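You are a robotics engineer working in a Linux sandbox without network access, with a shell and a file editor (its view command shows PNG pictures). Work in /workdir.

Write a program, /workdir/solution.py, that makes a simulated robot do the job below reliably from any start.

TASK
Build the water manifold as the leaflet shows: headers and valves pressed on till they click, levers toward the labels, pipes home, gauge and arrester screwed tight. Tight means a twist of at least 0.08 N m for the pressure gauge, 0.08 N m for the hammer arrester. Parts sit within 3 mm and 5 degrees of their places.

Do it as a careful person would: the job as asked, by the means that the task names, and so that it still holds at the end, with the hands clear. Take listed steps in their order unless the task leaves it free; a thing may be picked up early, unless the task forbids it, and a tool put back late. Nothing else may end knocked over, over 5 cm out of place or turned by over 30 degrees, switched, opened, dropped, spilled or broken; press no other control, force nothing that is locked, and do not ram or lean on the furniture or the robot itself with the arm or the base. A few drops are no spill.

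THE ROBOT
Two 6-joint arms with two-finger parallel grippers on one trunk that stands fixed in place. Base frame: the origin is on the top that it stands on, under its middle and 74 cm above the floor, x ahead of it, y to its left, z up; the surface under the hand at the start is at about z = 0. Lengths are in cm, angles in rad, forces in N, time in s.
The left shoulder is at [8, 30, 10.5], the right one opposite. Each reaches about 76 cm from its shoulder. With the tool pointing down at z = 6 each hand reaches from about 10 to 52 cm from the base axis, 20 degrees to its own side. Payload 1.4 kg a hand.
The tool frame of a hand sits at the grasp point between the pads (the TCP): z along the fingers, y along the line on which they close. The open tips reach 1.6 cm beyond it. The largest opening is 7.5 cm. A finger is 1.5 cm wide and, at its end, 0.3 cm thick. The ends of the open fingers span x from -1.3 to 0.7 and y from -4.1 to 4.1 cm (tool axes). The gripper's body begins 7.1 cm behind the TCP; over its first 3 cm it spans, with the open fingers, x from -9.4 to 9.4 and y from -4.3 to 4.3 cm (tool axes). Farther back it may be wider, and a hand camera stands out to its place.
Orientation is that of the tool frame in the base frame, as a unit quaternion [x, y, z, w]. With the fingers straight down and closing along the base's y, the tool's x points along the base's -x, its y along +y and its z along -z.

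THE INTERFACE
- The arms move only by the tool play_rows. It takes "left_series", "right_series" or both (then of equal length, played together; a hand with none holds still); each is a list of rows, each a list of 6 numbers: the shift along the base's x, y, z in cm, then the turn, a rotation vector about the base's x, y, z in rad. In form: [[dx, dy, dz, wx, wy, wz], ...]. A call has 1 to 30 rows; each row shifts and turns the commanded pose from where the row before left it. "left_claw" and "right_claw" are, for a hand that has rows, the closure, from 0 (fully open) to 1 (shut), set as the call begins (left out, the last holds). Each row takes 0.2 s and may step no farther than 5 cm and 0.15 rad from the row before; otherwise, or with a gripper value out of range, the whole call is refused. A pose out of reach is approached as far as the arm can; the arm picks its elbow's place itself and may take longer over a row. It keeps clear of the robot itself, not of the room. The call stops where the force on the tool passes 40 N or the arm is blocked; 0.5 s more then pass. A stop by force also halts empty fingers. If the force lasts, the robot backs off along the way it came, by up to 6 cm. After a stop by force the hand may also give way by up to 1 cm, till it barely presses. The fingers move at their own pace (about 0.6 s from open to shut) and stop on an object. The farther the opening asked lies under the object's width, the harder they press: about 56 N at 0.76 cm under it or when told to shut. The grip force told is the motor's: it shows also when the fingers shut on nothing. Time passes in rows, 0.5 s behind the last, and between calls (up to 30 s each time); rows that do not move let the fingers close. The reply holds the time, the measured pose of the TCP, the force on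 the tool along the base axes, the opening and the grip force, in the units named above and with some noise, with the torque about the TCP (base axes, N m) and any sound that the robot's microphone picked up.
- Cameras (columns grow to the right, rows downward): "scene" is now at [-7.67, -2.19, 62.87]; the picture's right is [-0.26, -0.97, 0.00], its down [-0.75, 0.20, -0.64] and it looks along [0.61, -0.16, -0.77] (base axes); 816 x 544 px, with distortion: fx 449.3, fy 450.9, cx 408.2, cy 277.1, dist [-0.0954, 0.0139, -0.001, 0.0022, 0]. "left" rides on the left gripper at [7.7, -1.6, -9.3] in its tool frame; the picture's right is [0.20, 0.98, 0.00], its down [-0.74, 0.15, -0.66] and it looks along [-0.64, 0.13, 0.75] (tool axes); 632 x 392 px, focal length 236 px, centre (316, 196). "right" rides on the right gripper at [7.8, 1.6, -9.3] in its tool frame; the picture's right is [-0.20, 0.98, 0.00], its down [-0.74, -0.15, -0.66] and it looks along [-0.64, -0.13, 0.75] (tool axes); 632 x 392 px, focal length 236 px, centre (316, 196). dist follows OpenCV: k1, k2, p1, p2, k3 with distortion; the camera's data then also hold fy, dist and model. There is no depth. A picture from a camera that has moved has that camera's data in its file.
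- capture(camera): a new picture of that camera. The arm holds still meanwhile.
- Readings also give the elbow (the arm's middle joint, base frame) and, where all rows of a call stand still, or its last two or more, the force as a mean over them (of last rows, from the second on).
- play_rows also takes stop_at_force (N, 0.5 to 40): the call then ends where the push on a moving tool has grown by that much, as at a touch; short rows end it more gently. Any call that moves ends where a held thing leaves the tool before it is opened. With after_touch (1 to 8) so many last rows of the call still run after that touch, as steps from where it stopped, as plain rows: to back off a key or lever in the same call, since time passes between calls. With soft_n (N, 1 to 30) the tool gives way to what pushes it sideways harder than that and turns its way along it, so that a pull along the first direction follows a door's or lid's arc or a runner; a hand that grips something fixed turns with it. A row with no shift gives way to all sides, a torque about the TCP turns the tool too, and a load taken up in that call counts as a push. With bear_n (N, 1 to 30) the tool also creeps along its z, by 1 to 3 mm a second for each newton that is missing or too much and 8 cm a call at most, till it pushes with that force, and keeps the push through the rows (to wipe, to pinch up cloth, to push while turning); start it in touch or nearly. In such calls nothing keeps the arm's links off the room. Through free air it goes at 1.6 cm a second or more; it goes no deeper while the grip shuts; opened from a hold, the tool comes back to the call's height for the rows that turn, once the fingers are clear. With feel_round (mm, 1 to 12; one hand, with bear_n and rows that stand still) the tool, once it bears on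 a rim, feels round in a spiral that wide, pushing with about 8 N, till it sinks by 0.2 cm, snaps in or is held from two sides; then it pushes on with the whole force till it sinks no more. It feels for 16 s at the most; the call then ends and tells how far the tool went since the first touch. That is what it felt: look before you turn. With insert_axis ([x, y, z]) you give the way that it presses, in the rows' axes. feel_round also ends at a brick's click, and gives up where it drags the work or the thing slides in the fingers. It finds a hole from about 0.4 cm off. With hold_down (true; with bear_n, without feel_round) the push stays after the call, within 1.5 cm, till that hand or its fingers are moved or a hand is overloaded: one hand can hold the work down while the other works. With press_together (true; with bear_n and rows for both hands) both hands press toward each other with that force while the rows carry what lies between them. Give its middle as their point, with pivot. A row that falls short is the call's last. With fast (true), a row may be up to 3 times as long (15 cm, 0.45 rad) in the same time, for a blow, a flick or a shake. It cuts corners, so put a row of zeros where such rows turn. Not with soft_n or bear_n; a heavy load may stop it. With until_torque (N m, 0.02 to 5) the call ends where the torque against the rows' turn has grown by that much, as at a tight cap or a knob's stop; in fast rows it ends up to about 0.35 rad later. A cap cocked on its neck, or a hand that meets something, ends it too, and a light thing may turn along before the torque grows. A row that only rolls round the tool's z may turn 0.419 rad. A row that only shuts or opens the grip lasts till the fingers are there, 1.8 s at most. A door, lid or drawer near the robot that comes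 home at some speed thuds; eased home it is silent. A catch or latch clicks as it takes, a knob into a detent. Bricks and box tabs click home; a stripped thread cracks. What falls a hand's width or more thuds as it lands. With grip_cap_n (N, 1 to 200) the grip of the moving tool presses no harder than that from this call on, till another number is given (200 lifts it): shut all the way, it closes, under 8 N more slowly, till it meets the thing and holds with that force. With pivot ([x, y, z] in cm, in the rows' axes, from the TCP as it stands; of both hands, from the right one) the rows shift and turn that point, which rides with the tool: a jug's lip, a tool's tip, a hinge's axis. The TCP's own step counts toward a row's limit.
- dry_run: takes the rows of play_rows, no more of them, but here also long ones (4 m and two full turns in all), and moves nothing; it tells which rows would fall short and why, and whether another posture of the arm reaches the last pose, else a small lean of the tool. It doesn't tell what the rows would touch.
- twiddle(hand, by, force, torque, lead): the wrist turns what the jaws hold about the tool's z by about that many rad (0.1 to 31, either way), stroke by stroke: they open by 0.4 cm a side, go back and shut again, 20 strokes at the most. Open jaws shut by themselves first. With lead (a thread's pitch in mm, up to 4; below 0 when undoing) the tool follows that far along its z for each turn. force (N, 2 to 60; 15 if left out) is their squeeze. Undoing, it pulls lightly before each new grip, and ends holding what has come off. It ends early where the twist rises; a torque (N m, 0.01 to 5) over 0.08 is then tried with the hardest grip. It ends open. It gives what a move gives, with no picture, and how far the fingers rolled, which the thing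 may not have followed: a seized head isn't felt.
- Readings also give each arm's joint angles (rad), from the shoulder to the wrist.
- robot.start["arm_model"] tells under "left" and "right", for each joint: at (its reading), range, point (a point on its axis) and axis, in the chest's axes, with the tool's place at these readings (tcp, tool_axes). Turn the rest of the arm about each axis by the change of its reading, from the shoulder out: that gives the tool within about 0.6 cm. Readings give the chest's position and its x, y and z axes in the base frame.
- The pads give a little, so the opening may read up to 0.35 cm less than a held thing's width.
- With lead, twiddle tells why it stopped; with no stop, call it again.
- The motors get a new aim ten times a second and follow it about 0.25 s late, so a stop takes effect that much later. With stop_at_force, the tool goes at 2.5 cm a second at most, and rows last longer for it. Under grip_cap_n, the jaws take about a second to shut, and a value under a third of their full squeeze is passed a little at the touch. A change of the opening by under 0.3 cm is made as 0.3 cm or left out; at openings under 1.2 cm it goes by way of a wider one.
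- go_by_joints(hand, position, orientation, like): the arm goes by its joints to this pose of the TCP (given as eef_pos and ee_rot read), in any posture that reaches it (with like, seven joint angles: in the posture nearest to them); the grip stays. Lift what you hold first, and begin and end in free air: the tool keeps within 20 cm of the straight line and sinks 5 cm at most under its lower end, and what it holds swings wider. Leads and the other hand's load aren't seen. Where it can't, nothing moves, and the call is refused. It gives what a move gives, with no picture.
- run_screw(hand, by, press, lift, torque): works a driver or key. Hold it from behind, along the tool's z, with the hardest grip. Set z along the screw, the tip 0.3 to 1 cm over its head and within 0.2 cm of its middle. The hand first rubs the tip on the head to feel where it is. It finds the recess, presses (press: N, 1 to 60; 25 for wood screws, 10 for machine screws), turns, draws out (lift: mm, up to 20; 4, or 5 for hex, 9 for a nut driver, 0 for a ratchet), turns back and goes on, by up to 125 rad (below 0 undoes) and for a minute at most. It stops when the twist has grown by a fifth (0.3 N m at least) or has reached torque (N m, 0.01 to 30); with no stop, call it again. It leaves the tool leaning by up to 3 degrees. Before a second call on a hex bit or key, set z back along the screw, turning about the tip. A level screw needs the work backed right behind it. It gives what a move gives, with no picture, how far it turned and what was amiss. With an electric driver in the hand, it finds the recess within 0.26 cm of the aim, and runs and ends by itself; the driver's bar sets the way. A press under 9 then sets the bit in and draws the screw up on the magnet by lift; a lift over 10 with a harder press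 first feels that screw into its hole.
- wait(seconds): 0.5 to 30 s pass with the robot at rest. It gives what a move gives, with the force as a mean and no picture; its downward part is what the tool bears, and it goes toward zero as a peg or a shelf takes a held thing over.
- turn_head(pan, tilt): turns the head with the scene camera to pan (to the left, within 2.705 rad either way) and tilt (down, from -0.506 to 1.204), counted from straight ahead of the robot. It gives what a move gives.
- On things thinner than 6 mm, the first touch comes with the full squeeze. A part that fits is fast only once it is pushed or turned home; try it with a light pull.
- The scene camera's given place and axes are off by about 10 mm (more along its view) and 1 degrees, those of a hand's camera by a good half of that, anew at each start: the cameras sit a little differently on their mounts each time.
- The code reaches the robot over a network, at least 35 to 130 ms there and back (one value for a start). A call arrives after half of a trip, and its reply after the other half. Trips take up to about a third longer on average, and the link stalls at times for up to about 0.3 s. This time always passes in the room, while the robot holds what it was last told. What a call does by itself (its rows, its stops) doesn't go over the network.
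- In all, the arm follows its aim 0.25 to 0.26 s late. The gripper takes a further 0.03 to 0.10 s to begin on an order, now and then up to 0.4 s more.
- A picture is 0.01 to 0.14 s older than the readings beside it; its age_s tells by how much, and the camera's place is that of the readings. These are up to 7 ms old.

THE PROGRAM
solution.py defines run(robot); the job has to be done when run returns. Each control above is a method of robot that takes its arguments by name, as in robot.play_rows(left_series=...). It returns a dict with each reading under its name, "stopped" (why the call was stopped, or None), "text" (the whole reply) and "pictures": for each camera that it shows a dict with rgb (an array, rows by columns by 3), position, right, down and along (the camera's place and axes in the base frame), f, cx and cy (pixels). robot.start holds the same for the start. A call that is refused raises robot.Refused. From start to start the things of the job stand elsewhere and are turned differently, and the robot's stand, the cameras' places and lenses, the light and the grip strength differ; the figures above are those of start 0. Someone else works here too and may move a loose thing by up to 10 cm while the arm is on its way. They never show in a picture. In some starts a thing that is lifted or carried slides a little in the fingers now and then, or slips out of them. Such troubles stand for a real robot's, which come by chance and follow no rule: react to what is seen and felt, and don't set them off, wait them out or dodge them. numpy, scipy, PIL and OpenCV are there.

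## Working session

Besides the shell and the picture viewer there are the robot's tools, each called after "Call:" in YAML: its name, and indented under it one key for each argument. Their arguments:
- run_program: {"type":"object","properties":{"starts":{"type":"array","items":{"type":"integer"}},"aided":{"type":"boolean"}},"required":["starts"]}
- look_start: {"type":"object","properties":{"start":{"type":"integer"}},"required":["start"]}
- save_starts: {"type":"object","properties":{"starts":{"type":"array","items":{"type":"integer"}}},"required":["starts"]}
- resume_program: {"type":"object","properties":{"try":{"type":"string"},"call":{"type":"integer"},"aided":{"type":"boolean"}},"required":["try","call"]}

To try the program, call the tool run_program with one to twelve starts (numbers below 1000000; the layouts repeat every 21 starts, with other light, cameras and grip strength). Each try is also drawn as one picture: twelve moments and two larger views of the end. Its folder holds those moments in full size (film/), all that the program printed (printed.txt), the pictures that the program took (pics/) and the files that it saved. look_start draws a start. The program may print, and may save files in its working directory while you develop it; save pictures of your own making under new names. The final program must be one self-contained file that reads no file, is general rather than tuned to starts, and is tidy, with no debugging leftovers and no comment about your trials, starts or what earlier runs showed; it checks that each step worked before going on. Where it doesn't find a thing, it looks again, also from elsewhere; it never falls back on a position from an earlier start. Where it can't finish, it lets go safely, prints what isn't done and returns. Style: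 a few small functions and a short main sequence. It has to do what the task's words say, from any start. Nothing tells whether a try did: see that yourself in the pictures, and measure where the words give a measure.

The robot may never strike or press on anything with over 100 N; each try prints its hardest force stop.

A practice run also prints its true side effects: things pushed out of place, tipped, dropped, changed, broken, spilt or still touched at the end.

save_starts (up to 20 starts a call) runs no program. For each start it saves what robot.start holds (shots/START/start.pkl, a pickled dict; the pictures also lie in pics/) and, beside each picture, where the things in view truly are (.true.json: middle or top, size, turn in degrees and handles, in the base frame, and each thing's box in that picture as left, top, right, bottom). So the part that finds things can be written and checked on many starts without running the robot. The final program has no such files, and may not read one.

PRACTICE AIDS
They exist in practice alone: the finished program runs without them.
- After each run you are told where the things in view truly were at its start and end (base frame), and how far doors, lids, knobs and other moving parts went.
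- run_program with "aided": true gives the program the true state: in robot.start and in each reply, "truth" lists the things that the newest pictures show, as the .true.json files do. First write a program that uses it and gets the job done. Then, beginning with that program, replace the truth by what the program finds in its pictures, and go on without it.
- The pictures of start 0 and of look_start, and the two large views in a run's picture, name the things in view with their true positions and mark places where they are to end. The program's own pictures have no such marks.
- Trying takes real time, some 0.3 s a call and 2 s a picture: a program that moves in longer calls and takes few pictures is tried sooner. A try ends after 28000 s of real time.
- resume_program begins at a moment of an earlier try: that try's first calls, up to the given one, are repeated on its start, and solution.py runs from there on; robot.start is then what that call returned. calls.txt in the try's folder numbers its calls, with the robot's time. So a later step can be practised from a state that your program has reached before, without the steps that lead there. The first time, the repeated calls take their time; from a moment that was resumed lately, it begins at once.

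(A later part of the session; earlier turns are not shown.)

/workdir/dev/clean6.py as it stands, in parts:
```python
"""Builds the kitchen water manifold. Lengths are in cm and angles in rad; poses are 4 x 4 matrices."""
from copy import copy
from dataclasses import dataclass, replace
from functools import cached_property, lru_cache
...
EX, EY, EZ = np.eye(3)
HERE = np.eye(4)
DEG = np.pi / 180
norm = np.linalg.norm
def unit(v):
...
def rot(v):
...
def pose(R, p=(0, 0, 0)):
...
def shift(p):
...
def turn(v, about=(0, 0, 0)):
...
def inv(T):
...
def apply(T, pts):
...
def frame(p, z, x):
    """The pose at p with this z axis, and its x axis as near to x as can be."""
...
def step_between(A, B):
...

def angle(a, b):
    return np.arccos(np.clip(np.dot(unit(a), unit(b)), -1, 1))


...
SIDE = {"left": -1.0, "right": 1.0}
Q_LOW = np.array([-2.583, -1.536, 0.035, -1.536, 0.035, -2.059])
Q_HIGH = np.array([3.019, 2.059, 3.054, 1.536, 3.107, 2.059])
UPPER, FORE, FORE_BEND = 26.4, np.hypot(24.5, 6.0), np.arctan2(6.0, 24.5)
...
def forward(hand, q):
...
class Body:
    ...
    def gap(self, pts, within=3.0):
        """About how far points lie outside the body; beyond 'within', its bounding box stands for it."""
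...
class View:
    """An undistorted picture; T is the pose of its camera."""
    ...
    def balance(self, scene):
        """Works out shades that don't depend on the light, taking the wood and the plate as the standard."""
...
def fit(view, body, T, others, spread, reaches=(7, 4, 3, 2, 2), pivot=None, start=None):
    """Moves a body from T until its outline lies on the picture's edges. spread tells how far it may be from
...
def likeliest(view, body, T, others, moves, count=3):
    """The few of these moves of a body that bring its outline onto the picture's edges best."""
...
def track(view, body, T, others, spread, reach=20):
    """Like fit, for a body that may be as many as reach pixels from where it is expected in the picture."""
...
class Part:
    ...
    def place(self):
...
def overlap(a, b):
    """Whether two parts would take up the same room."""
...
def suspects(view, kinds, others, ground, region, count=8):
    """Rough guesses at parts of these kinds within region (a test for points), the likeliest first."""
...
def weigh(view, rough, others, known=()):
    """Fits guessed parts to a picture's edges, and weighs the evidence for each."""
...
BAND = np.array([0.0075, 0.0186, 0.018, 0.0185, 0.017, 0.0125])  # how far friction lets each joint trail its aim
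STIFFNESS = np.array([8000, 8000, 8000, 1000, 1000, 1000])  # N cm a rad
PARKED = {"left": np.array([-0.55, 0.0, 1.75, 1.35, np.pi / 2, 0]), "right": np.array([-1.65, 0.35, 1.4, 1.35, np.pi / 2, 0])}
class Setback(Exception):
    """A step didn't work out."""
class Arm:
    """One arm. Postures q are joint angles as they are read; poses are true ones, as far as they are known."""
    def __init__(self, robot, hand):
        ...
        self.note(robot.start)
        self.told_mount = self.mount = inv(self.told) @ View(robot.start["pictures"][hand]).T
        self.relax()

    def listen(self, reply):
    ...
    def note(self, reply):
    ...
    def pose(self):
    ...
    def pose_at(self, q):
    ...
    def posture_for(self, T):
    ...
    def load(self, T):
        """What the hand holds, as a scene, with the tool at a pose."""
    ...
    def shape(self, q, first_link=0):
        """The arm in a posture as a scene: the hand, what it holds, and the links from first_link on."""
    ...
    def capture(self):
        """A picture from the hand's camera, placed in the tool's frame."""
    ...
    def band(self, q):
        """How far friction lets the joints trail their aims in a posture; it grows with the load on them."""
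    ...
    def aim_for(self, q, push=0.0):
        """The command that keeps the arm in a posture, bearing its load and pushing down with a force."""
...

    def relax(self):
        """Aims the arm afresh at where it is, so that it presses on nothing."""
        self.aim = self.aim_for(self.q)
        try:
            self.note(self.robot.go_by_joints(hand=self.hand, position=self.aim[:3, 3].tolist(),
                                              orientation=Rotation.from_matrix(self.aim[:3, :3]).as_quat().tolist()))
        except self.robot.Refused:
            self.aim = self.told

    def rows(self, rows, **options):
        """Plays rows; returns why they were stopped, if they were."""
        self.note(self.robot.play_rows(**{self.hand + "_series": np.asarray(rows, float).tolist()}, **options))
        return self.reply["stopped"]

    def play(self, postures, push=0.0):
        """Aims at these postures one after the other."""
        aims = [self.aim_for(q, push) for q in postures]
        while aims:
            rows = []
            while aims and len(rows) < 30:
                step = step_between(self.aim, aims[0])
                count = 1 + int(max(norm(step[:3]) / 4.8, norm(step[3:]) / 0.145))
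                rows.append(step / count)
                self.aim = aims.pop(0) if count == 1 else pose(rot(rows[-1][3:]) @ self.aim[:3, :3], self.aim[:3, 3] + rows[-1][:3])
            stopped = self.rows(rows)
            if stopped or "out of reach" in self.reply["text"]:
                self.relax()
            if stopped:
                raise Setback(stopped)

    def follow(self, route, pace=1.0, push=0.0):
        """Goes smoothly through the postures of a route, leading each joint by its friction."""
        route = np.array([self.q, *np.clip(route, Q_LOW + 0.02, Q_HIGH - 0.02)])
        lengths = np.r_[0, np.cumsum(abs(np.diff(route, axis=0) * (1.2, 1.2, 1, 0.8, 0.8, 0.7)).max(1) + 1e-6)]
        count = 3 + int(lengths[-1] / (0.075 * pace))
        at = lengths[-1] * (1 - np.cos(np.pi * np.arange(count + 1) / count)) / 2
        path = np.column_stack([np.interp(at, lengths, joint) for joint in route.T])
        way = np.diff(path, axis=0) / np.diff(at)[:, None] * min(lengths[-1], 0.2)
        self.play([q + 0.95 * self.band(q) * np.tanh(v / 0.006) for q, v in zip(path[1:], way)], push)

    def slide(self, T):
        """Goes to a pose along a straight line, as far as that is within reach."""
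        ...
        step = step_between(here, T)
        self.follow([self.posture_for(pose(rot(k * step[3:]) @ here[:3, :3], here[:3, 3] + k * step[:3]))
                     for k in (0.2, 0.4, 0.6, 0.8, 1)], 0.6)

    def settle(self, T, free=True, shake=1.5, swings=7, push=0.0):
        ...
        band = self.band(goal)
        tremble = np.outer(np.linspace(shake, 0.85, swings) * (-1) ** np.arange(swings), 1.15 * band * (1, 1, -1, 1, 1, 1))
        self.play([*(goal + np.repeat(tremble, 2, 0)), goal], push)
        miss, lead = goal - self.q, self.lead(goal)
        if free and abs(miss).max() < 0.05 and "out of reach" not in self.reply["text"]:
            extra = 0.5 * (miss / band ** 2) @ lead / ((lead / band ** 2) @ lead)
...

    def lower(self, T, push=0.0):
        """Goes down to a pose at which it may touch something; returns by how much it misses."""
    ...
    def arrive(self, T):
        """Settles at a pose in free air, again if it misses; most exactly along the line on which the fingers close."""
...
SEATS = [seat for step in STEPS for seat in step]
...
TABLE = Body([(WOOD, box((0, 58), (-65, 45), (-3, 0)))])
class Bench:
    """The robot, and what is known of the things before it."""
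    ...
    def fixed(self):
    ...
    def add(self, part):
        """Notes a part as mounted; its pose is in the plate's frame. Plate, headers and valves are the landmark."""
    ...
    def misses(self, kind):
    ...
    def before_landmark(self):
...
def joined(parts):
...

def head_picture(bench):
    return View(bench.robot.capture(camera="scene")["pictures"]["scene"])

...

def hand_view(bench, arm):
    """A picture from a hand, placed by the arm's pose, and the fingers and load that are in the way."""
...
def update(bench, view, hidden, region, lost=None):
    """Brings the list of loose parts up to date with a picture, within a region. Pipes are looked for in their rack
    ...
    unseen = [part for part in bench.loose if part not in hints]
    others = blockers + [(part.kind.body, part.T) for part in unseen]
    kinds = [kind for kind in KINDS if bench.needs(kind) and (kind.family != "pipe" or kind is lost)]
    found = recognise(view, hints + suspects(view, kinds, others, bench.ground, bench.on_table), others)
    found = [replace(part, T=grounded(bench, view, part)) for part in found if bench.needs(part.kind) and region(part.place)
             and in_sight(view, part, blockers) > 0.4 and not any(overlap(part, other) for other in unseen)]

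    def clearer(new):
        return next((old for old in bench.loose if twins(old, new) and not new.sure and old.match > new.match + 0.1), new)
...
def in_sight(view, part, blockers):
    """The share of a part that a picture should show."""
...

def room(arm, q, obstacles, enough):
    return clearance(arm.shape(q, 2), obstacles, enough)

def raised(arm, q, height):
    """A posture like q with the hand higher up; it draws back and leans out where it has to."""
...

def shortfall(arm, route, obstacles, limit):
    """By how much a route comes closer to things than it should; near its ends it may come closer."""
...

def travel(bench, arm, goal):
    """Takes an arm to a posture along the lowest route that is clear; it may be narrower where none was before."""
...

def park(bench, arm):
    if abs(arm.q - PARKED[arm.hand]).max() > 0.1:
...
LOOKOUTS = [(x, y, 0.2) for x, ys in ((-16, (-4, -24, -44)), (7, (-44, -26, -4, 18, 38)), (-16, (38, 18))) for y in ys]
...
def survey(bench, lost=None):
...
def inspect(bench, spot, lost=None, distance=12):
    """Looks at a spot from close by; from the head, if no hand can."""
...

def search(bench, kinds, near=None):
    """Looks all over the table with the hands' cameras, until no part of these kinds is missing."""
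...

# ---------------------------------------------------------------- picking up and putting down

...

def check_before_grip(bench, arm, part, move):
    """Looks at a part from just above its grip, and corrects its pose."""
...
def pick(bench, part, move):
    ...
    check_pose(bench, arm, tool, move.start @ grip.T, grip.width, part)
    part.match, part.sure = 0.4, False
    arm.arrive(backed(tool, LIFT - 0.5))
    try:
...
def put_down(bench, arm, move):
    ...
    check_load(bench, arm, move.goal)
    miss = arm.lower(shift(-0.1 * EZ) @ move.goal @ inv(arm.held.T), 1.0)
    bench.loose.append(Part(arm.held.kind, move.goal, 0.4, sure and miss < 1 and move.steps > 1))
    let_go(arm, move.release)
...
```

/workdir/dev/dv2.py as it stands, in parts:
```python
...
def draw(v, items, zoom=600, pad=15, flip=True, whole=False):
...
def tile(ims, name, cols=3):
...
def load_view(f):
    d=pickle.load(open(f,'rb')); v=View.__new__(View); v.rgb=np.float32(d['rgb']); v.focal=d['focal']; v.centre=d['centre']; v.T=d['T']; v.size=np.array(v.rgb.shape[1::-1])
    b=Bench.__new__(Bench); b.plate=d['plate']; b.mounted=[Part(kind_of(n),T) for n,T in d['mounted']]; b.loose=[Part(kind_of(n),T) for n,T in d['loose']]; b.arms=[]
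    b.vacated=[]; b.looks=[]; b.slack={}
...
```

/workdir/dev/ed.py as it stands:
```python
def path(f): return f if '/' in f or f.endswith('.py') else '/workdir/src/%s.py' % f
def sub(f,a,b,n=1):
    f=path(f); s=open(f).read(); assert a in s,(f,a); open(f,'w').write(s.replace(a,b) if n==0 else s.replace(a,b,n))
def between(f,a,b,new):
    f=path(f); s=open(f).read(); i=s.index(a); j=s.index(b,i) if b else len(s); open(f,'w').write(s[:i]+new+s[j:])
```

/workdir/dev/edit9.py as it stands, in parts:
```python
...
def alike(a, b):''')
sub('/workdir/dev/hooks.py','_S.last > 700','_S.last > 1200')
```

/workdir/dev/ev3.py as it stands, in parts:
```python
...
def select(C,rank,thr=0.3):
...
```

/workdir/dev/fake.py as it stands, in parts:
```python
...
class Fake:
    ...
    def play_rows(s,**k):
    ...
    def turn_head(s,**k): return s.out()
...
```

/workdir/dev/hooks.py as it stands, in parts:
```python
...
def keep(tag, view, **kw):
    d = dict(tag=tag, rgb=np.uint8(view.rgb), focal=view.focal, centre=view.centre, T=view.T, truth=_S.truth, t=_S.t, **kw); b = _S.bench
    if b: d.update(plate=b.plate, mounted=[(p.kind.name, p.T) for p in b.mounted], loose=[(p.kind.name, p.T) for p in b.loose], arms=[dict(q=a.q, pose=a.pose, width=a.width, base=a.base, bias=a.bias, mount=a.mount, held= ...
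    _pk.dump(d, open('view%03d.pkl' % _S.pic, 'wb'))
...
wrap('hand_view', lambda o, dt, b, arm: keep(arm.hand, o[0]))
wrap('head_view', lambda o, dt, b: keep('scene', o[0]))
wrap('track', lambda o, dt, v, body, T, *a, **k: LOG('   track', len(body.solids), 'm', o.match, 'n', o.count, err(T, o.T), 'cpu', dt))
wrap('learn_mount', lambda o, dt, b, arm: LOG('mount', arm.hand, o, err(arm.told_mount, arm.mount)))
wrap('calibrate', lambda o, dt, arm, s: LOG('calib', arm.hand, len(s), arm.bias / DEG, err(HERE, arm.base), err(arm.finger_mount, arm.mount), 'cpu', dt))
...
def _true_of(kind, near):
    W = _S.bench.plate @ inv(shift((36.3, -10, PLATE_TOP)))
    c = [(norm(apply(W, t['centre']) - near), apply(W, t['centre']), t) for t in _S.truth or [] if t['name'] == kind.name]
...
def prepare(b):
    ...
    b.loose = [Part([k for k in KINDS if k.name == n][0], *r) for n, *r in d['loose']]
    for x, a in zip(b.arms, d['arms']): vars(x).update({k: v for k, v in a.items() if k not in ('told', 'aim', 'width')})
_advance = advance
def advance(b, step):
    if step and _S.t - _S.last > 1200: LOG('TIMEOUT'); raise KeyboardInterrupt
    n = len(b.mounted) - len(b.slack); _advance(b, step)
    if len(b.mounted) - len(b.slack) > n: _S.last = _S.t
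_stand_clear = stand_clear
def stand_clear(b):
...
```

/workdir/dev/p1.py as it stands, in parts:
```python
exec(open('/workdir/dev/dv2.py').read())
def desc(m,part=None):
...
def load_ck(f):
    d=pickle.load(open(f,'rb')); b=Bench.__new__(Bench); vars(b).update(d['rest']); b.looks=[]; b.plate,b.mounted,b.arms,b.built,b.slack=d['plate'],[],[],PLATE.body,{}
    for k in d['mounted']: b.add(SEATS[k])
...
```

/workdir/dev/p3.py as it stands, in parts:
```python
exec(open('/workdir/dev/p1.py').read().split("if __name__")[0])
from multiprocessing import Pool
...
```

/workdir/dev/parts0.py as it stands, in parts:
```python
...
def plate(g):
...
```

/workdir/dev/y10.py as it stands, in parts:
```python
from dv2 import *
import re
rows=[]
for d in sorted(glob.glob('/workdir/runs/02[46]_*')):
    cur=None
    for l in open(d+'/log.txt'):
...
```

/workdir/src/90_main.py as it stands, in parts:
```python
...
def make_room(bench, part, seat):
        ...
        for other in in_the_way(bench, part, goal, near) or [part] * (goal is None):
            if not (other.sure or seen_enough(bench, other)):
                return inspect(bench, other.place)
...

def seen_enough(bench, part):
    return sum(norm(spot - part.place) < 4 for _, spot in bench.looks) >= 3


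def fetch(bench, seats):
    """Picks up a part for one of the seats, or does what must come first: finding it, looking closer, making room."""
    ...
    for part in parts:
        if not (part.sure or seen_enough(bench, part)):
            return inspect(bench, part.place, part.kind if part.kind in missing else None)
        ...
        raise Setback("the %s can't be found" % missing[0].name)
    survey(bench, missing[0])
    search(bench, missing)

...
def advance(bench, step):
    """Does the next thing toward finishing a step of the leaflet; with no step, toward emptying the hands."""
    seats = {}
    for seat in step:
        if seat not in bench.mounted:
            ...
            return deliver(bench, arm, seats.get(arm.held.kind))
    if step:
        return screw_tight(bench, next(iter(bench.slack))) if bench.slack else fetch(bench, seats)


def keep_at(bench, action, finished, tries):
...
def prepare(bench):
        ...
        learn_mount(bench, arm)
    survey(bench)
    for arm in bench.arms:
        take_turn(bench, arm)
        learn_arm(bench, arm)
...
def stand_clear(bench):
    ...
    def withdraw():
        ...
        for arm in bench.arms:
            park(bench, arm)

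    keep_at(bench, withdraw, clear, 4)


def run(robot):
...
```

View /workdir/v/a.png

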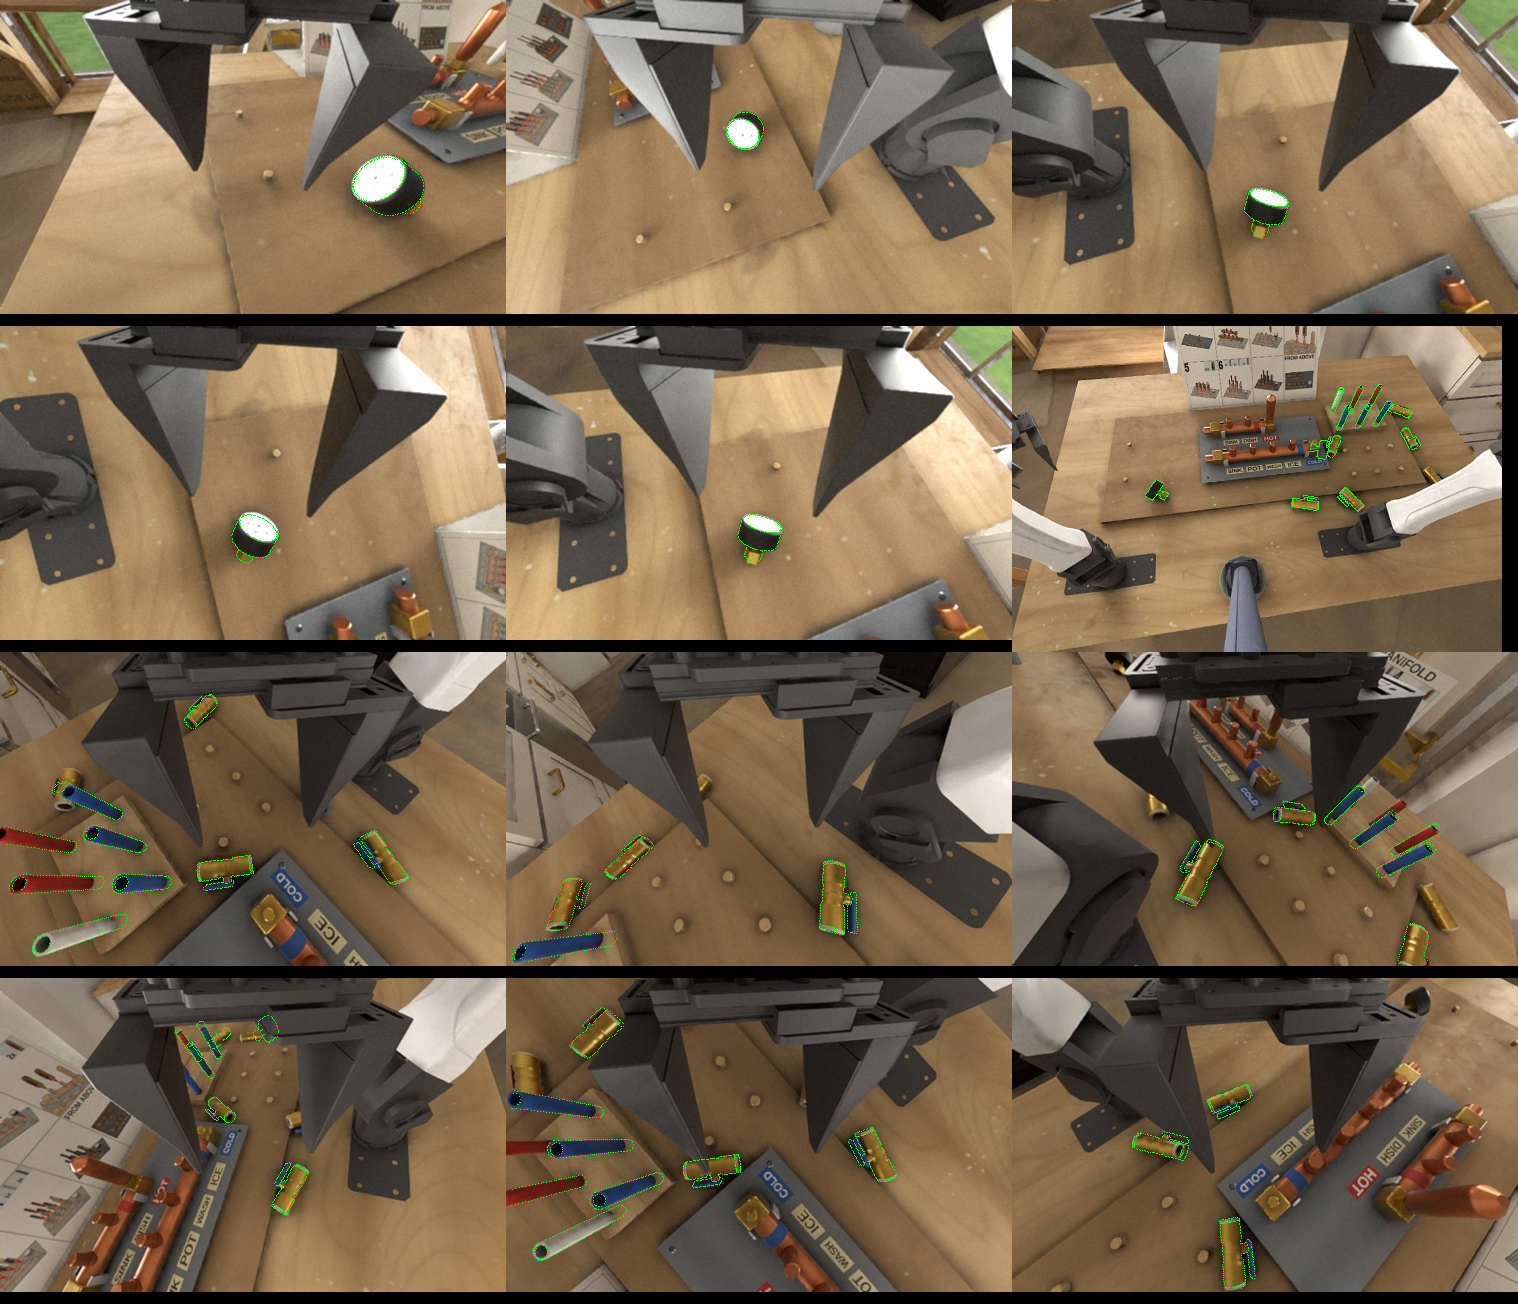

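```bash
cd /workdir/dev; python3 - <<'E'
from ed import *
sub('10_math','from copy import copy\n','import re\nfrom contextlib import suppress\nfrom copy import copy\n')
# ---- arm
sub('50_arm','''        self.told_mount = self.mount = inv(self.told) @ View(robot.start["pictures"][hand]).T
        self.relax()''','''        self.told_mount = self.mount = inv(self.told) @ View(robot.start["pictures"][hand]).T
        self.aim = self.told
        self.relax()''')
between('50_arm','    def relax(self):','    def slide(self, T):','''    def relax(self):
        """Aims the arm afresh at where it is, so that it presses on nothing."""
        aim = self.aim_for(self.q)
        with suppress(self.robot.Refused):
            self.note(self.robot.go_by_joints(hand=self.hand, position=aim[:3, 3].tolist(),
                                              orientation=Rotation.from_matrix(aim[:3, :3]).as_quat().tolist()))
            self.aim = aim

    def rows(self, rows, **options):
        """Plays rows, up to the first that is out of reach; returns the number of that one, else 0."""
        self.note(self.robot.play_rows(**{self.hand + "_series": np.asarray(rows, float).tolist()}, **options))
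        short = re.search(r"out of reach.*?row (\\d+)", self.reply["text"])
        short = int(short[1]) if short else 0
        for row in rows[:short or None]:
            self.aim = stepped(self.aim, row)
        if self.reply["stopped"]:
            self.aim = self.told
        return short

    def play(self, postures, push=0.0):
        """Aims at these postures one after the other; gives up at one that is out of reach, and tells if it got through."""
        aims, rows = [self.aim, *(self.aim_for(q, push) for q in postures)], []
        for step in map(step_between, aims, aims[1:]):
            count = 1 + int(max(norm(step[:3]) / 4.8, norm(step[3:]) / 0.145))
            rows += [step / count] * count
        for k in range(0, len(rows), 30):
            short = self.rows(rows[k:k + 30])
            if short and not self.reply["stopped"]:
                self.rows([-rows[k + short - 1]])
            stopped = self.reply["stopped"]
            if stopped or short:
                self.relax()
            if stopped:
                raise Setback(stopped)
            if short:
                return False
        return True

    def balks(self, postures):
        """Whether the robot would stop short of one of these postures, for fear of meeting itself."""
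        aims = [self.aim, *map(self.aim_for, postures[::-1 - len(postures) // 30][::-1])]
        rows = [step.tolist() for step in map(step_between, aims, aims[1:])]
        return "fall short" in self.robot.dry_run(**{self.hand + "_series": rows})["text"]

    def glide(self, route, pace=1.0):
        """The postures to aim at for going smoothly along a route, each joint led by its friction."""
        route = np.array([self.q, *np.clip(route, Q_LOW + 0.02, Q_HIGH - 0.02)])
        lengths = np.r_[0, np.cumsum(abs(np.diff(route, axis=0) * (1.2, 1.2, 1, 0.8, 0.8, 0.7)).max(1) + 1e-6)]
        count = 3 + int(lengths[-1] / (0.075 * pace))
        at = lengths[-1] * (1 - np.cos(np.pi * np.arange(count + 1) / count)) / 2
        path = np.column_stack([np.interp(at, lengths, joint) for joint in route.T])
        way = np.diff(path, axis=0) / np.diff(at)[:, None] * min(lengths[-1], 0.2)
        return [q + 0.95 * self.band(q) * np.tanh(v / 0.006) for q, v in zip(path[1:], way)]

    def follow(self, route, pace=1.0, push=0.0):
        self.play(self.glide(route, pace), push)

''')
sub('50_arm','''        self.follow([self.posture_for(pose(rot(k * step[3:]) @ here[:3, :3], here[:3, 3] + k * step[:3]))
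                     for k in (0.2, 0.4, 0.6, 0.8, 1)], 0.6)''','''        self.follow([self.posture_for(stepped(here, k * step)) for k in (0.2, 0.4, 0.6, 0.8, 1)], 0.6)''')
sub('50_arm','''        tremble = np.outer(np.linspace(shake, 0.85, swings) * (-1) ** np.arange(swings), 1.15 * band * (1, 1, -1, 1, 1, 1))
        self.play([*(goal + np.repeat(tremble, 2, 0)), goal], push)
        miss, lead = goal - self.q, self.lead(goal)
        if free and abs(miss).max() < 0.05 and "out of reach" not in self.reply["text"]:''','''        tremble = np.outer(np.linspace(shake, 0.85, swings) * (-1) ** np.arange(swings), TREMBLE * band)
        through = self.play([*(goal + np.repeat(tremble, 2, 0)), goal], push)
        miss, lead = goal - self.q, self.lead(goal)
        if free and through and abs(miss).max() < 0.05:''')
sub('50_arm','''STIFFNESS = np''','''TREMBLE = 1.15 * np.array([1, 1, -1, 1, 1, 1])
STIFFNESS = np''')
sub('10_math','''def angle(a, b):''','''def stepped(T, step):
    return pose(rot(step[3:]) @ T[:3, :3], T[:3, 3] + step[:3])


def angle(a, b):''')
E
grep -n "bench.plate\|self.plate" ../src/*.py | cut -c1-170
```

```text
../src/60_bench.py:12:        self.plate, self.built = None, PLATE.body
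../src/60_bench.py:19:        return [(body, self.plate) for body in (*FIXTURES, PLATE.body)] + [(p.kind.body, self.plate @ p.T) for p in self.mounted]
../src/60_bench.py:36:        return [(p.kind.body, self.plate @ p.T) for p in self.mounted if p.kind.round] + [
../src/60_bench.py:55:        x, y, _ = abs(apply(inv(self.plate), pts)).T
../src/60_bench.py:59:        x, y, _ = apply(inv(self.plate), pts).T
../src/60_bench.py:84:                bench.plate = frame(np.r_[T[:2, 3], PLATE_TOP], EZ, T[:3, 0])
../src/60_bench.py:93:    seen = track(view, bench.built, bench.plate, arms + bench.before_landmark(), (1.5, 1.5, 1.5, 0.03, 0.03, 0.03))
../src/60_bench.py:95:        view.T = bench.plate @ inv(seen.T) @ view.T
../src/60_bench.py:111:    racked = [Part(kind, bench.plate @ shift(hole)) for kind in KINDS if kind.family == "pipe" for hole in RACK_HOLES]
../src/60_bench.py:237:    targets = apply(bench.plate, [(-3, y - 5 * SIDE[arm.hand], 0) for y in (-5, 5)])
../src/60_bench.py:256:        rough = track(view, bench.built, bench.plate, others, (3, 3, 3, 0.1, 0.1, 0.1), 50 if len(sightings) < 3 else 20)
../src/60_bench.py:257:        seen = fit(view, bench.built, rough.T, others, (3, 3, 3, 0.1, 0.1, 0.1), pivot=bench.plate[:3, 3])
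../src/60_bench.py:260:            sightings.append(SimpleNamespace(q=arm.q, plate=bench.plate, seen=inv(view.T) @ seen.T,
../src/70_plan.py:126:    spots = apply(bench.plate, [(x, y, 0) for x in (-22, -13.7, -7, -1.5, 4, 10) for y in range(-40, 51, 5)])
../src/70_plan.py:130:    costs += weight * norm(spots - apply(bench.plate, middle), axis=1)
../src/70_plan.py:195:    ends = same_poses(Part(kind, bench.plate @ seat.T))[:len(SPINS)] if seat else []
../src/80_steps.py:54:    spots = list(apply(bench.plate, LOOKOUTS))
../src/80_steps.py:188:    seen = track(view, bench.built, bench.plate, hand + bench.before_landmark(), (0.3, 0.3, 0.3, 0.01, 0.01, 0.01), 12)
../src/80_steps.py:189:    return seen.T @ inv(bench.plate) if seen.match > 0.4 else HERE
../src/80_steps.py:271:    body, home, off = seat.kind.body, bench.plate @ seat.T, drift(bench, view, hand)
../src/80_steps.py:282:    home = bench.plate @ seat.T
../src/80_steps.py:388:    T = bench.plate @ seat.T @ shift(height * EZ)
../src/80_steps.py:406:    if bench.slack[seat] < 4 * np.pi and (T is None or misfit(seat.kind, T, bench.plate @ seat.T).height > 0.3):
../src/90_main.py:17:        return other.kind.body.gap(apply(inv(other.T), [part.place, apply(bench.plate, seat.place)]), 0).min()
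../src/90_main.py:137:            if bench.plate is not None:
```

```bash
cd /workdir/dev; grep -h "out of reach" ../runs/02[3-7]_*/log.txt | grep -c -E "row [0-9]+,"; grep -h "out of reach" ../runs/02[3-7]_*/log.txt | wc -l; grep -h "out of reach" ../runs/02[3-7]_*/log.txt | sed -E 's/.*\(row [0-9]+: //; s/;.*//' | sort | uniq -c; 
python3 - <<'E'
import re,glob,numpy as np
# head-view track lines: those followed by update at same pic w/ scene pkl
import pickle,os
for d in sorted(glob.glob('/workdir/runs/027_*')):
    out=[]
    scenes={int(os.path.basename(f)[4:-4]) for f in glob.glob(d+'/view*.pkl') if os.path.getsize(f)>1.2e6}
    for l in open(d+'/log.txt'):
        m=re.match(r'\s*\S+ c\d+ p(\d+)\s+track (\d+) m (\S+) n (\d+) (\[.*\])',l)
        if m and int(m[1]) in scenes: out.append('%s:%s/%s%s'%(m[2],m[3],m[4],m[5] if len(out) in (1,3) else ''))
    print(d[-7:],' '.join(out)[:230])
E
```

```text
0
320
      1 1410.5 c532 p105 SETBACK out of reach
      1 1570.2 c564 p112 SETBACK out of reach
      1 1582.4 c599 p132 SETBACK out of reach
      1 2295.0 c928 p176 SETBACK out of reach
      2 joint 4 at its end (1 is at the shoulder)
     10 the arm would meet the other arm
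    304 the arm would meet the robot's body
start31 17:0.95/469 17:0.94/470[-0.59 0.26 1.05|0.3 0.5 0.0] 50:0.92/711 85:0.88/783[-0.63 0.30 1.07|0.3 0.3 -0.0]
start38 17:0.89/496 17:0.90/497[-0.33 0.80 -0.29|0.7 0.3 -0.0]
start43 17:0.92/491 17:0.91/491[0.12 -0.42 -0.09|-0.4 -0.1 0.0]
start44 17:0.94/424 17:0.94/424[-0.44 -1.15 1.06|-1.0 0.4 0.0]
start46 17:0.90/474 17:0.91/474[-0.52 -0.05 0.81|-0.1 0.5 0.0] 50:0.91/708 50:0.89/711[-0.56 -0.02 0.82|-0.0 0.3 0.0] 85:0.89/800
start47 17:0.95/495 17:0.95/495[-0.03 0.90 -0.50|0.8 0.0 -0.0]
start48 17:0.90/432 17:0.91/432[-0.23 2.12 0.31|1.9 0.2 -0.1] 50:0.89/651 78:0.85/749[-0.28 2.12 0.31|2.0 -0.1 -0.0] 78:0.86/756
start50 17:0.89/450 17:0.88/450[-0.09 -0.81 -0.12|-0.7 0.1 0.0]
start51 17:0.90/434 17:0.89/431[-0.11 0.35 0.56|0.4 0.1 -0.0] 50:0.88/650 50:0.86/648[-0.05 0.42 0.52|0.2 -0.1 -0.1]
start53 17:0.87/405 17:0.89/404[-0.44 0.51 -0.72|0.5 0.4 -0.0]
start54 17:0.94/522 17:0.95/520[-0.09 0.81 -0.51|0.7 0.1 -0.0]
start58 17:0.88/441 17:0.88/442[0.64 0.96 0.27|0.9 -0.6 -0.0]
```

```bash
cd /workdir/dev; python3 - <<'E'
from ed import *
f='60_bench'
sub(f,'''        self.plate, self.built = None, PLATE.body
''','''        self.plate, self.built = None, PLATE.body
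        self.site = self.head = None  # the poses of the plate as it was first found, and of the head's camera
''')
sub(f,'''        return [(body, self.plate) for body in (*FIXTURES, PLATE.body)] + [(p.kind.body, self.plate @ p.T) for p in self.mounted]
''','''        return [*((body, self.site) for body in FIXTURES), (PLATE.body, self.plate),
                *((p.kind.body, self.plate @ p.T) for p in self.mounted)]
''')
sub(f,'''        x, y, _ = abs(apply(inv(self.plate), pts)).T
        return np.select([(x < 10) & (y < 18), (x < 17.5) & (y < 44)], [PLATE_TOP, BOARD_TOP], 0.0)
''','''        over = [(abs(apply(inv(T), pts)[:, :2]) < half).all(1) for T, half in ((self.plate, (10, 18)), (self.site, (17.5, 44)))]
        return np.select(over, [PLATE_TOP, BOARD_TOP], 0.0)
''')
sub(f,'''        x, y, _ = apply(inv(self.plate), pts).T
        return (x > -36)''','''        x, y, _ = apply(inv(self.site), pts).T
        return (x > -36)''')
between(f,'def head_picture(bench):','def hand_view(bench, arm):','''def levelled(T):
    """The nearest pose in which the plate can lie."""
    return frame(np.r_[T[:2, 3], PLATE_TOP], EZ, T[:3, 0])


def head_picture(bench):
    """A picture from the head, and the arms that are in the way."""
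    view = View(bench.robot.capture(camera="scene")["pictures"]["scene"])
    return view, [piece for arm in bench.arms for piece in arm.shape(arm.q)]


def find_plate(bench):
    """Finds the mounting plate, turning the head if need be. It lies level, which the picture is put right by."""
    for pan in (None, 0.0, -0.6, 0.6):
        if pan is not None:
            bench.robot.turn_head(pan=pan, tilt=0.9)
        view, arms = head_picture(bench)
        view.balance([(TABLE, HERE)])
        rough = suspects(view, [PLATE], arms, lambda p: 0 * p[:, 0] + PLATE_TOP - 0.4, lambda p: TABLE.gap(p) < 4, 3)
        for part in sorted((f.part for f in weigh(view, rough, arms)), key=lambda p: -p.match)[:1]:
            seen = fit(view, PLATE.body, part.T, arms, (2, 2, 2, 0.03, 0.03, 0.1))
            if seen.match > 0.6:
                bench.site = bench.plate = levelled(turn(np.cross(seen.T[:3, 2], EZ), view.T[:3, 3]) @ seen.T)
                bench.head = bench.plate @ inv(seen.T) @ view.T
                return
    raise Setback("the mounting plate can't be found")


def head_view(bench):
    """A picture from the head in its true place, and the arms that are in the way."""
    view, arms = head_picture(bench)
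    view.T = bench.head
    return view.balance(bench.fixed() + arms), arms


def learn_head(bench):
    """Finds more exactly how the head's camera sits, from the whole of the plate."""
    view, arms = head_view(bench)
    seen = fit(view, bench.built, bench.plate, arms + bench.before_landmark(), (1.5, 1.5, 1.5, 0.03, 0.03, 0.03))
    if seen.match > 0.6:
        bench.head = bench.plate @ inv(seen.T) @ view.T


''')
sub(f,'''    racked = [Part(kind, bench.plate @ shift(hole))''','''    racked = [Part(kind, bench.site @ shift(hole))''')
sub(f,'''    others = blockers + [(part.kind.body, part.T) for part in unseen]
''','''    others = blockers + [(part.kind.body, part.T) for part in unseen]
    mounted = [replace(part, T=bench.plate @ part.T) for part in bench.mounted]
''')
sub(f,'''             and in_sight(view, part, blockers) > 0.4 and not any(overlap(part, other) for other in unseen)]
''','''             and in_sight(view, part, blockers) > 0.4
             and not any(overlap(part, other) for other in unseen + ([] if part.sure else mounted))]
''')
between(f,'def raised(arm, q, height):','def shortfall(','''def raised(arm, q, height, slant):
    """A posture like q with the hand higher up, by a way that slants toward the middle of the arm's reach; it draws
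    back and leans out where it has to."""
    T = arm.pose_at(q)
    inward = np.r_[6, -30 * SIDE[arm.hand], T[2, 3]] - T[:3, 3]
    backs = np.clip(norm(inward) - 35, -slant * height, slant * height) + np.arange(0, 30, 2)
    postures = arm.posture_for(np.array([shift(height * EZ + back * unit(inward)) @ T for back in backs]))
    postures = postures[postures[:, 2] > FORE_BEND + 0.4]
    return np.clip(postures[0], Q_LOW + 0.05, Q_HIGH - 0.05) if len(postures) else q


''')
between(f,'def travel(bench, arm, goal):','def park(','''def best_route(bench, arm, goal):
    """The lowest route to a posture that is clear; it may be narrower where none was before."""
    def climb(q, height, slant):
        return [q, *(raised(arm, q, step, slant) for step in range(height, 0, -6)[::-1])]

    refusals = sum(norm(q - goal) < 0.2 for q in arm.shunned) - 1
    obstacles, best, least = bench.obstacles(arm), None, min(1.5 + 0.3 * refusals, 2.7)
    for up, down, slant in CLIMBS:
        route = climb(arm.q, up, slant) + climb(goal, down, slant)[::-1]
        short = shortfall(arm, route, obstacles, least)
        if short < least and arm.balks(arm.glide(route[1:])):
            short += 1.4
        if short < least:
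            best, least = route[1:], short
        if least < 0.01:
            break
    if best is None:
        raise Setback("no clear way for the %s arm" % arm.hand)
    return best


def travel(bench, arm, goal):
    """Takes an arm to a posture; where it stops short, it goes on by a new route."""
    arm.shunned.append(goal)
    for within in (0.06, 0.1, 0.15):
        arm.follow(best_route(bench, arm, goal))
        if abs(arm.q - goal).max() < within:
            arm.shunned.pop()
            return
        arm.relax()
    raise Setback("the %s arm doesn't get through" % arm.hand)


''')
sub(f,'''def room(arm, q, obstacles, enough):''','''# The routes to try: how far the hand climbs at the start, from how high it comes down, and how much these ways slant.
CLIMBS = ((0, 0, 0), (4, 4, 0), (0, 7, 0), (7, 0, 0), (8, 8, 0), (13, 5, 0), (5, 13, 0), (13, 13, 0),
          (8, 8, 0.8), (13, 13, 0.8), (19, 19, 0), (19, 19, 0.8), (26, 26, 0))


def room(arm, q, obstacles, enough):''')
f='70_plan'
sub(f,'spots = apply(bench.plate, [(x, y, 0)','spots = apply(bench.site, [(x, y, 0)')
sub(f,'norm(spots - apply(bench.plate, middle), axis=1)','norm(spots - apply(bench.site, middle), axis=1)')
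f='80_steps'
between(f,'def search(bench, kinds, near=None):','# ---------------------------------------------------------------- picking','''def looks_at(bench, place):
    return sum(norm(spot - place) < 4 for _, spot in bench.looks)


def search(bench, kinds, near=None):
    """Looks all over the table, with the hands' cameras and then from the head, until no part of these kinds is missing."""
    spots = list(apply(bench.site, LOOKOUTS))
    if near is not None:
        spots = [near * (1, 1, 0) + 2 * EZ] + sorted(spots, key=lambda spot: norm(spot - near))
    for spot in [*sorted(spots, key=lambda spot: looks_at(bench, spot)), None]:
        missing = [kind for kind in kinds if bench.misses(kind)]
        if not missing:
            return
        with suppress(Setback):
            survey(bench, missing[0]) if spot is None else inspect(bench, spot, missing[0], 17)


def watch_plate(bench):
    """Makes sure that the plate is still where it was; if it has been moved, finds it again."""
    def stayed(seen):
        return seen.match > 0.6 and norm(step_between(bench.plate, seen.T) * (1, 1, 0, 0, 0, 18)) < 0.5

    spread = (1, 1, 0.01, 0.001, 0.001, 0.05)
    view, arms = head_view(bench)
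    seen = fit(view, bench.built, bench.plate, arms + bench.before_landmark(), spread)
    LOG("  watch", seen.match, seen.count, err(bench.plate, seen.T))
    if seen.count < 100 or stayed(seen):
        return
    for arm in bench.arms:
        park(bench, arm)
    (view, arms), body = head_view(bench), joined(bench.mounted)
    seen = fit(view, body, bench.plate, arms, spread)
    if seen.match < 0.7:
        moves = np.array([shift((x, y, 0)) for x, y in product(np.arange(-12, 12, 0.4), repeat=2)])
        guesses = [T for a in range(-40, 41, 2) for T in likeliest(view, body, bench.plate @ turn(a * DEG * EZ), arms, moves, 1)]
        seen = max(seen, *(fit(view, body, T, arms, spread) for T in guesses), key=lambda f: f.match * f.count)
    LOG("  WATCH", seen.match, seen.count, err(bench.plate, seen.T))
    if seen.match > 0.6 and not stayed(seen):
        print("The plate has been moved.")
        bench.plate = levelled(seen.T)
        bench.loose = [replace(part, sure=False, match=0.4) for part in bench.loose]
        survey(bench)


''')
sub(f,'''def check_before_grip(bench, arm, part, move):''','''def check_way_down(arm, tool):
    """Makes sure that the robot will let the hand go to a near pose, and settle there."""
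    q = arm.posture_for(tool)
    if arm.balks([q + k * TREMBLE * arm.band(q) for k in (0, 1.2, -1.2)]):
        arm.shunned.append(arm.q)
        raise Setback("the %s arm would get too near to the robot" % arm.hand)


def check_before_grip(bench, arm, part, move):''')
sub(f,'''    part.match, part.sure = 0.4, False
    arm.arrive(''','''    check_way_down(arm, tool)
    part.match, part.sure = 0.4, False
    arm.arrive(''')
sub(f,'''    miss = arm.lower(shift(-0.1 * EZ) @ move.goal @ inv(arm.held.T), 1.0)
''','''    tool = shift(-0.1 * EZ) @ move.goal @ inv(arm.held.T)
    check_way_down(arm, tool)
    miss = arm.lower(tool, 1.0)
''')
f='90_main'
between(f,'def seen_enough(bench, part):','def fetch(','''def seen_enough(bench, part):
    return part.sure or looks_at(bench, part.place) >= 3


''')
sub(f,'if not (other.sure or seen_enough(bench, other)):','if not seen_enough(bench, other):')
sub(f,'if not (part.sure or seen_enough(bench, part)):','if not seen_enough(bench, part):')
sub(f,'''    survey(bench, missing[0])
    search(bench, missing)''','''    if len(bench.looks) < 2:
        survey(bench, missing[0])
    search(bench, missing)''')
sub(f,'''    seats = {}
    for seat in step:''','''    if step:
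        watch_plate(bench)
    seats = {}
    for seat in step:''')
sub(f,'''    survey(bench)
    for arm in bench.arms:
        take_turn''','''        park(bench, arm)
    learn_head(bench)
    survey(bench)
    for arm in bench.arms:
        take_turn''')
E
sed -n '/^def prepare/,/^def stand_clear/p' ../src/90_main.py
```

```text
def prepare(bench):
    """Finds the plate and the parts, and learns where the hands and their cameras really are."""
    find_plate(bench)
    update(bench, *head_view(bench), anywhere)
    for arm in bench.arms:
        learn_mount(bench, arm)
        park(bench, arm)
    learn_head(bench)
    survey(bench)
    for arm in bench.arms:
        take_turn(bench, arm)
        learn_arm(bench, arm)
    search(bench, KINDS)


def stand_clear(bench):
```

```bash
cd /workdir/dev; python3 - <<'E'
from ed import *
sub('/workdir/dev/dv2.py',"b.plate=d['plate']; b.mounted","b.plate=d['plate']; b.site=d.get('site',b.plate); b.mounted")
sub('/workdir/dev/p1.py',"vars(b).update(d['rest']); b.looks=[];","b.site=d['plate']; vars(b).update(d['rest']); b.looks=[];")
sub('/workdir/dev/hooks.py',"if b: d.update(plate=b.plate, ","if b: d.update(plate=b.plate, site=b.site, ")
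sub('/workdir/dev/hooks.py',"W = _S.bench.plate @ inv(shift","W = _S.bench.site @ inv(shift")
sub('/workdir/dev/hooks.py',"""    for x, a in zip(b.arms, d['arms']): vars(x).update({k: v for k, v in a.items() if k not in ('told', 'aim', 'width')})
""","""    for x, a in zip(b.arms, d['arms']): vars(x).update({k: v for k, v in a.items() if k not in ('told', 'aim', 'width')})
    if b.site is None:
        b.site = b.plate
        for x in b.arms: park(b, x)
        v, arms = head_picture(b); v.balance(b.fixed() + arms)
        s = track(v, b.built, b.plate, arms + b.before_landmark(), (1.5, 1.5, 1.5, .03, .03, .03)); b.head = b.plate @ inv(s.T) @ v.T
""")
sub('/workdir/dev/hooks.py',"wrap('head_view', lambda o, dt, b: keep('scene', o[0]))","wrap('head_view', lambda o, dt, b: keep('scene', o[0]))\nwrap('balks', lambda o, dt, arm, ps: o and LOG('  BALKS', arm.hand, len(ps), arm.pose[:3, 3], arm.pose_at(ps[-1])[:3, 3]), Arm)\nwrap('watch_plate', lambda o, dt, b: dt > 1.5 and LOG('  watch cpu', dt))")
E
ls ../runs/028_start85/pics | grep scene.png | tr '\n' ' '
cat > z5.py <<'E'
from dv2 import *
D='/workdir/runs/028_start85/pics/'
def pic(n):
    j=json.load(open(D+n+'.json')); j['rgb']=np.array(Image.open(D+n+'.png').convert('RGB')); return j
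class R:
    n=None
    def capture(s,camera): return {'pictures':{'scene':pic(s.n)}}
LOG=lambda *a: print(*a)
def err(A, B):
    e = step_between(A, B); return '[%s|%s]' % (' '.join('%.2f' % x for x in e[:3]), ' '.join('%.1f' % x for x in e[3:] / DEG))
b=Bench.__new__(Bench); b.robot=R(); b.mounted=[]; b.loose=[]; b.arms=[]; b.vacated=[]; b.looks=[]; b.slack={}; b.built=PLATE.body
for hand in SIDE:
    A=Arm.__new__(Arm); A.hand=hand; A.base=HERE; A.bias=np.zeros(6); A.width=7.5; A.held=None; A.told=forward(hand,PARKED[hand]); b.arms.append(A)
b.robot.n=sys.argv[1]; find_plate(b); learn_head(b); print(b.plate[:3,3])
for s in SEATS[:int(sys.argv[2])]: b.add(s)
ims=[]
for n in sys.argv[3:]:
    b.robot.n=n; b.plate=b.site; t0=time.process_time(); watch_plate(b); print(n,'cpu',time.process_time()-t0,[(p.kind.name[:9],p.place.round(0).tolist()) for p in b.loose])
    v,_=head_view(b); ims.append(draw(v,[(joined(b.mounted),b.plate,[])],700,60))
tile(ims,'a',2)
E
```

```text
000_scene.png 003_scene.png 004_scene.png 011_scene.png 435_scene.png 
```

```bash
cd /workdir/dev; cat > z5.py <<'E'
from dv2 import *
import itertools
LOG=lambda *a: print('     ',*a)
def err(A, B):
    e = step_between(A, B); return '[%s|%s]' % (' '.join('%.2f' % x for x in e[:3]), ' '.join('%.1f' % x for x in e[3:] / DEG))
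rng=np.random.default_rng(0)
files=[f for f in sorted(glob.glob('/workdir/runs/027_*/view*.pkl')) if os.path.getsize(f)>1.2e6]
park=lambda b,a:None; survey=lambda b:None
for f in files[3::3]:
    L=load_view(f); b=L.b; true=b.plate.copy()
    head_view=lambda b:(L.v,L.hid)
    for d,a in (((0,5.5),0),(rng.uniform(-8,8,2),rng.uniform(-30,30)),(rng.uniform(-1,1,2),rng.uniform(-2,2))):
        b.plate=true@shift((*d,0))@turn(a*DEG*EZ); t0=time.process_time(); watch_plate(b)
        print(f[-20:],len(b.mounted),np.round(d,1),round(a),'->',err(true,b.plate),'cpu %.1f'%(time.process_time()-t0))
E
python3 z5.py 2>&1 | grep -v "has been moved" | paste - - - | sed -E 's/ +/ /g; s/([0-9]\.[0-9]{2})[0-9]+/\1/g' | cut -c1-230
```

```text
Traceback (most recent call last):	 File "/workdir/dev/z5.py", line 13, in <module>	 b.plate=true@shift((*d,0))@turn(a*DEG*EZ); t0=time.process_time(); watch_plate(b)
```

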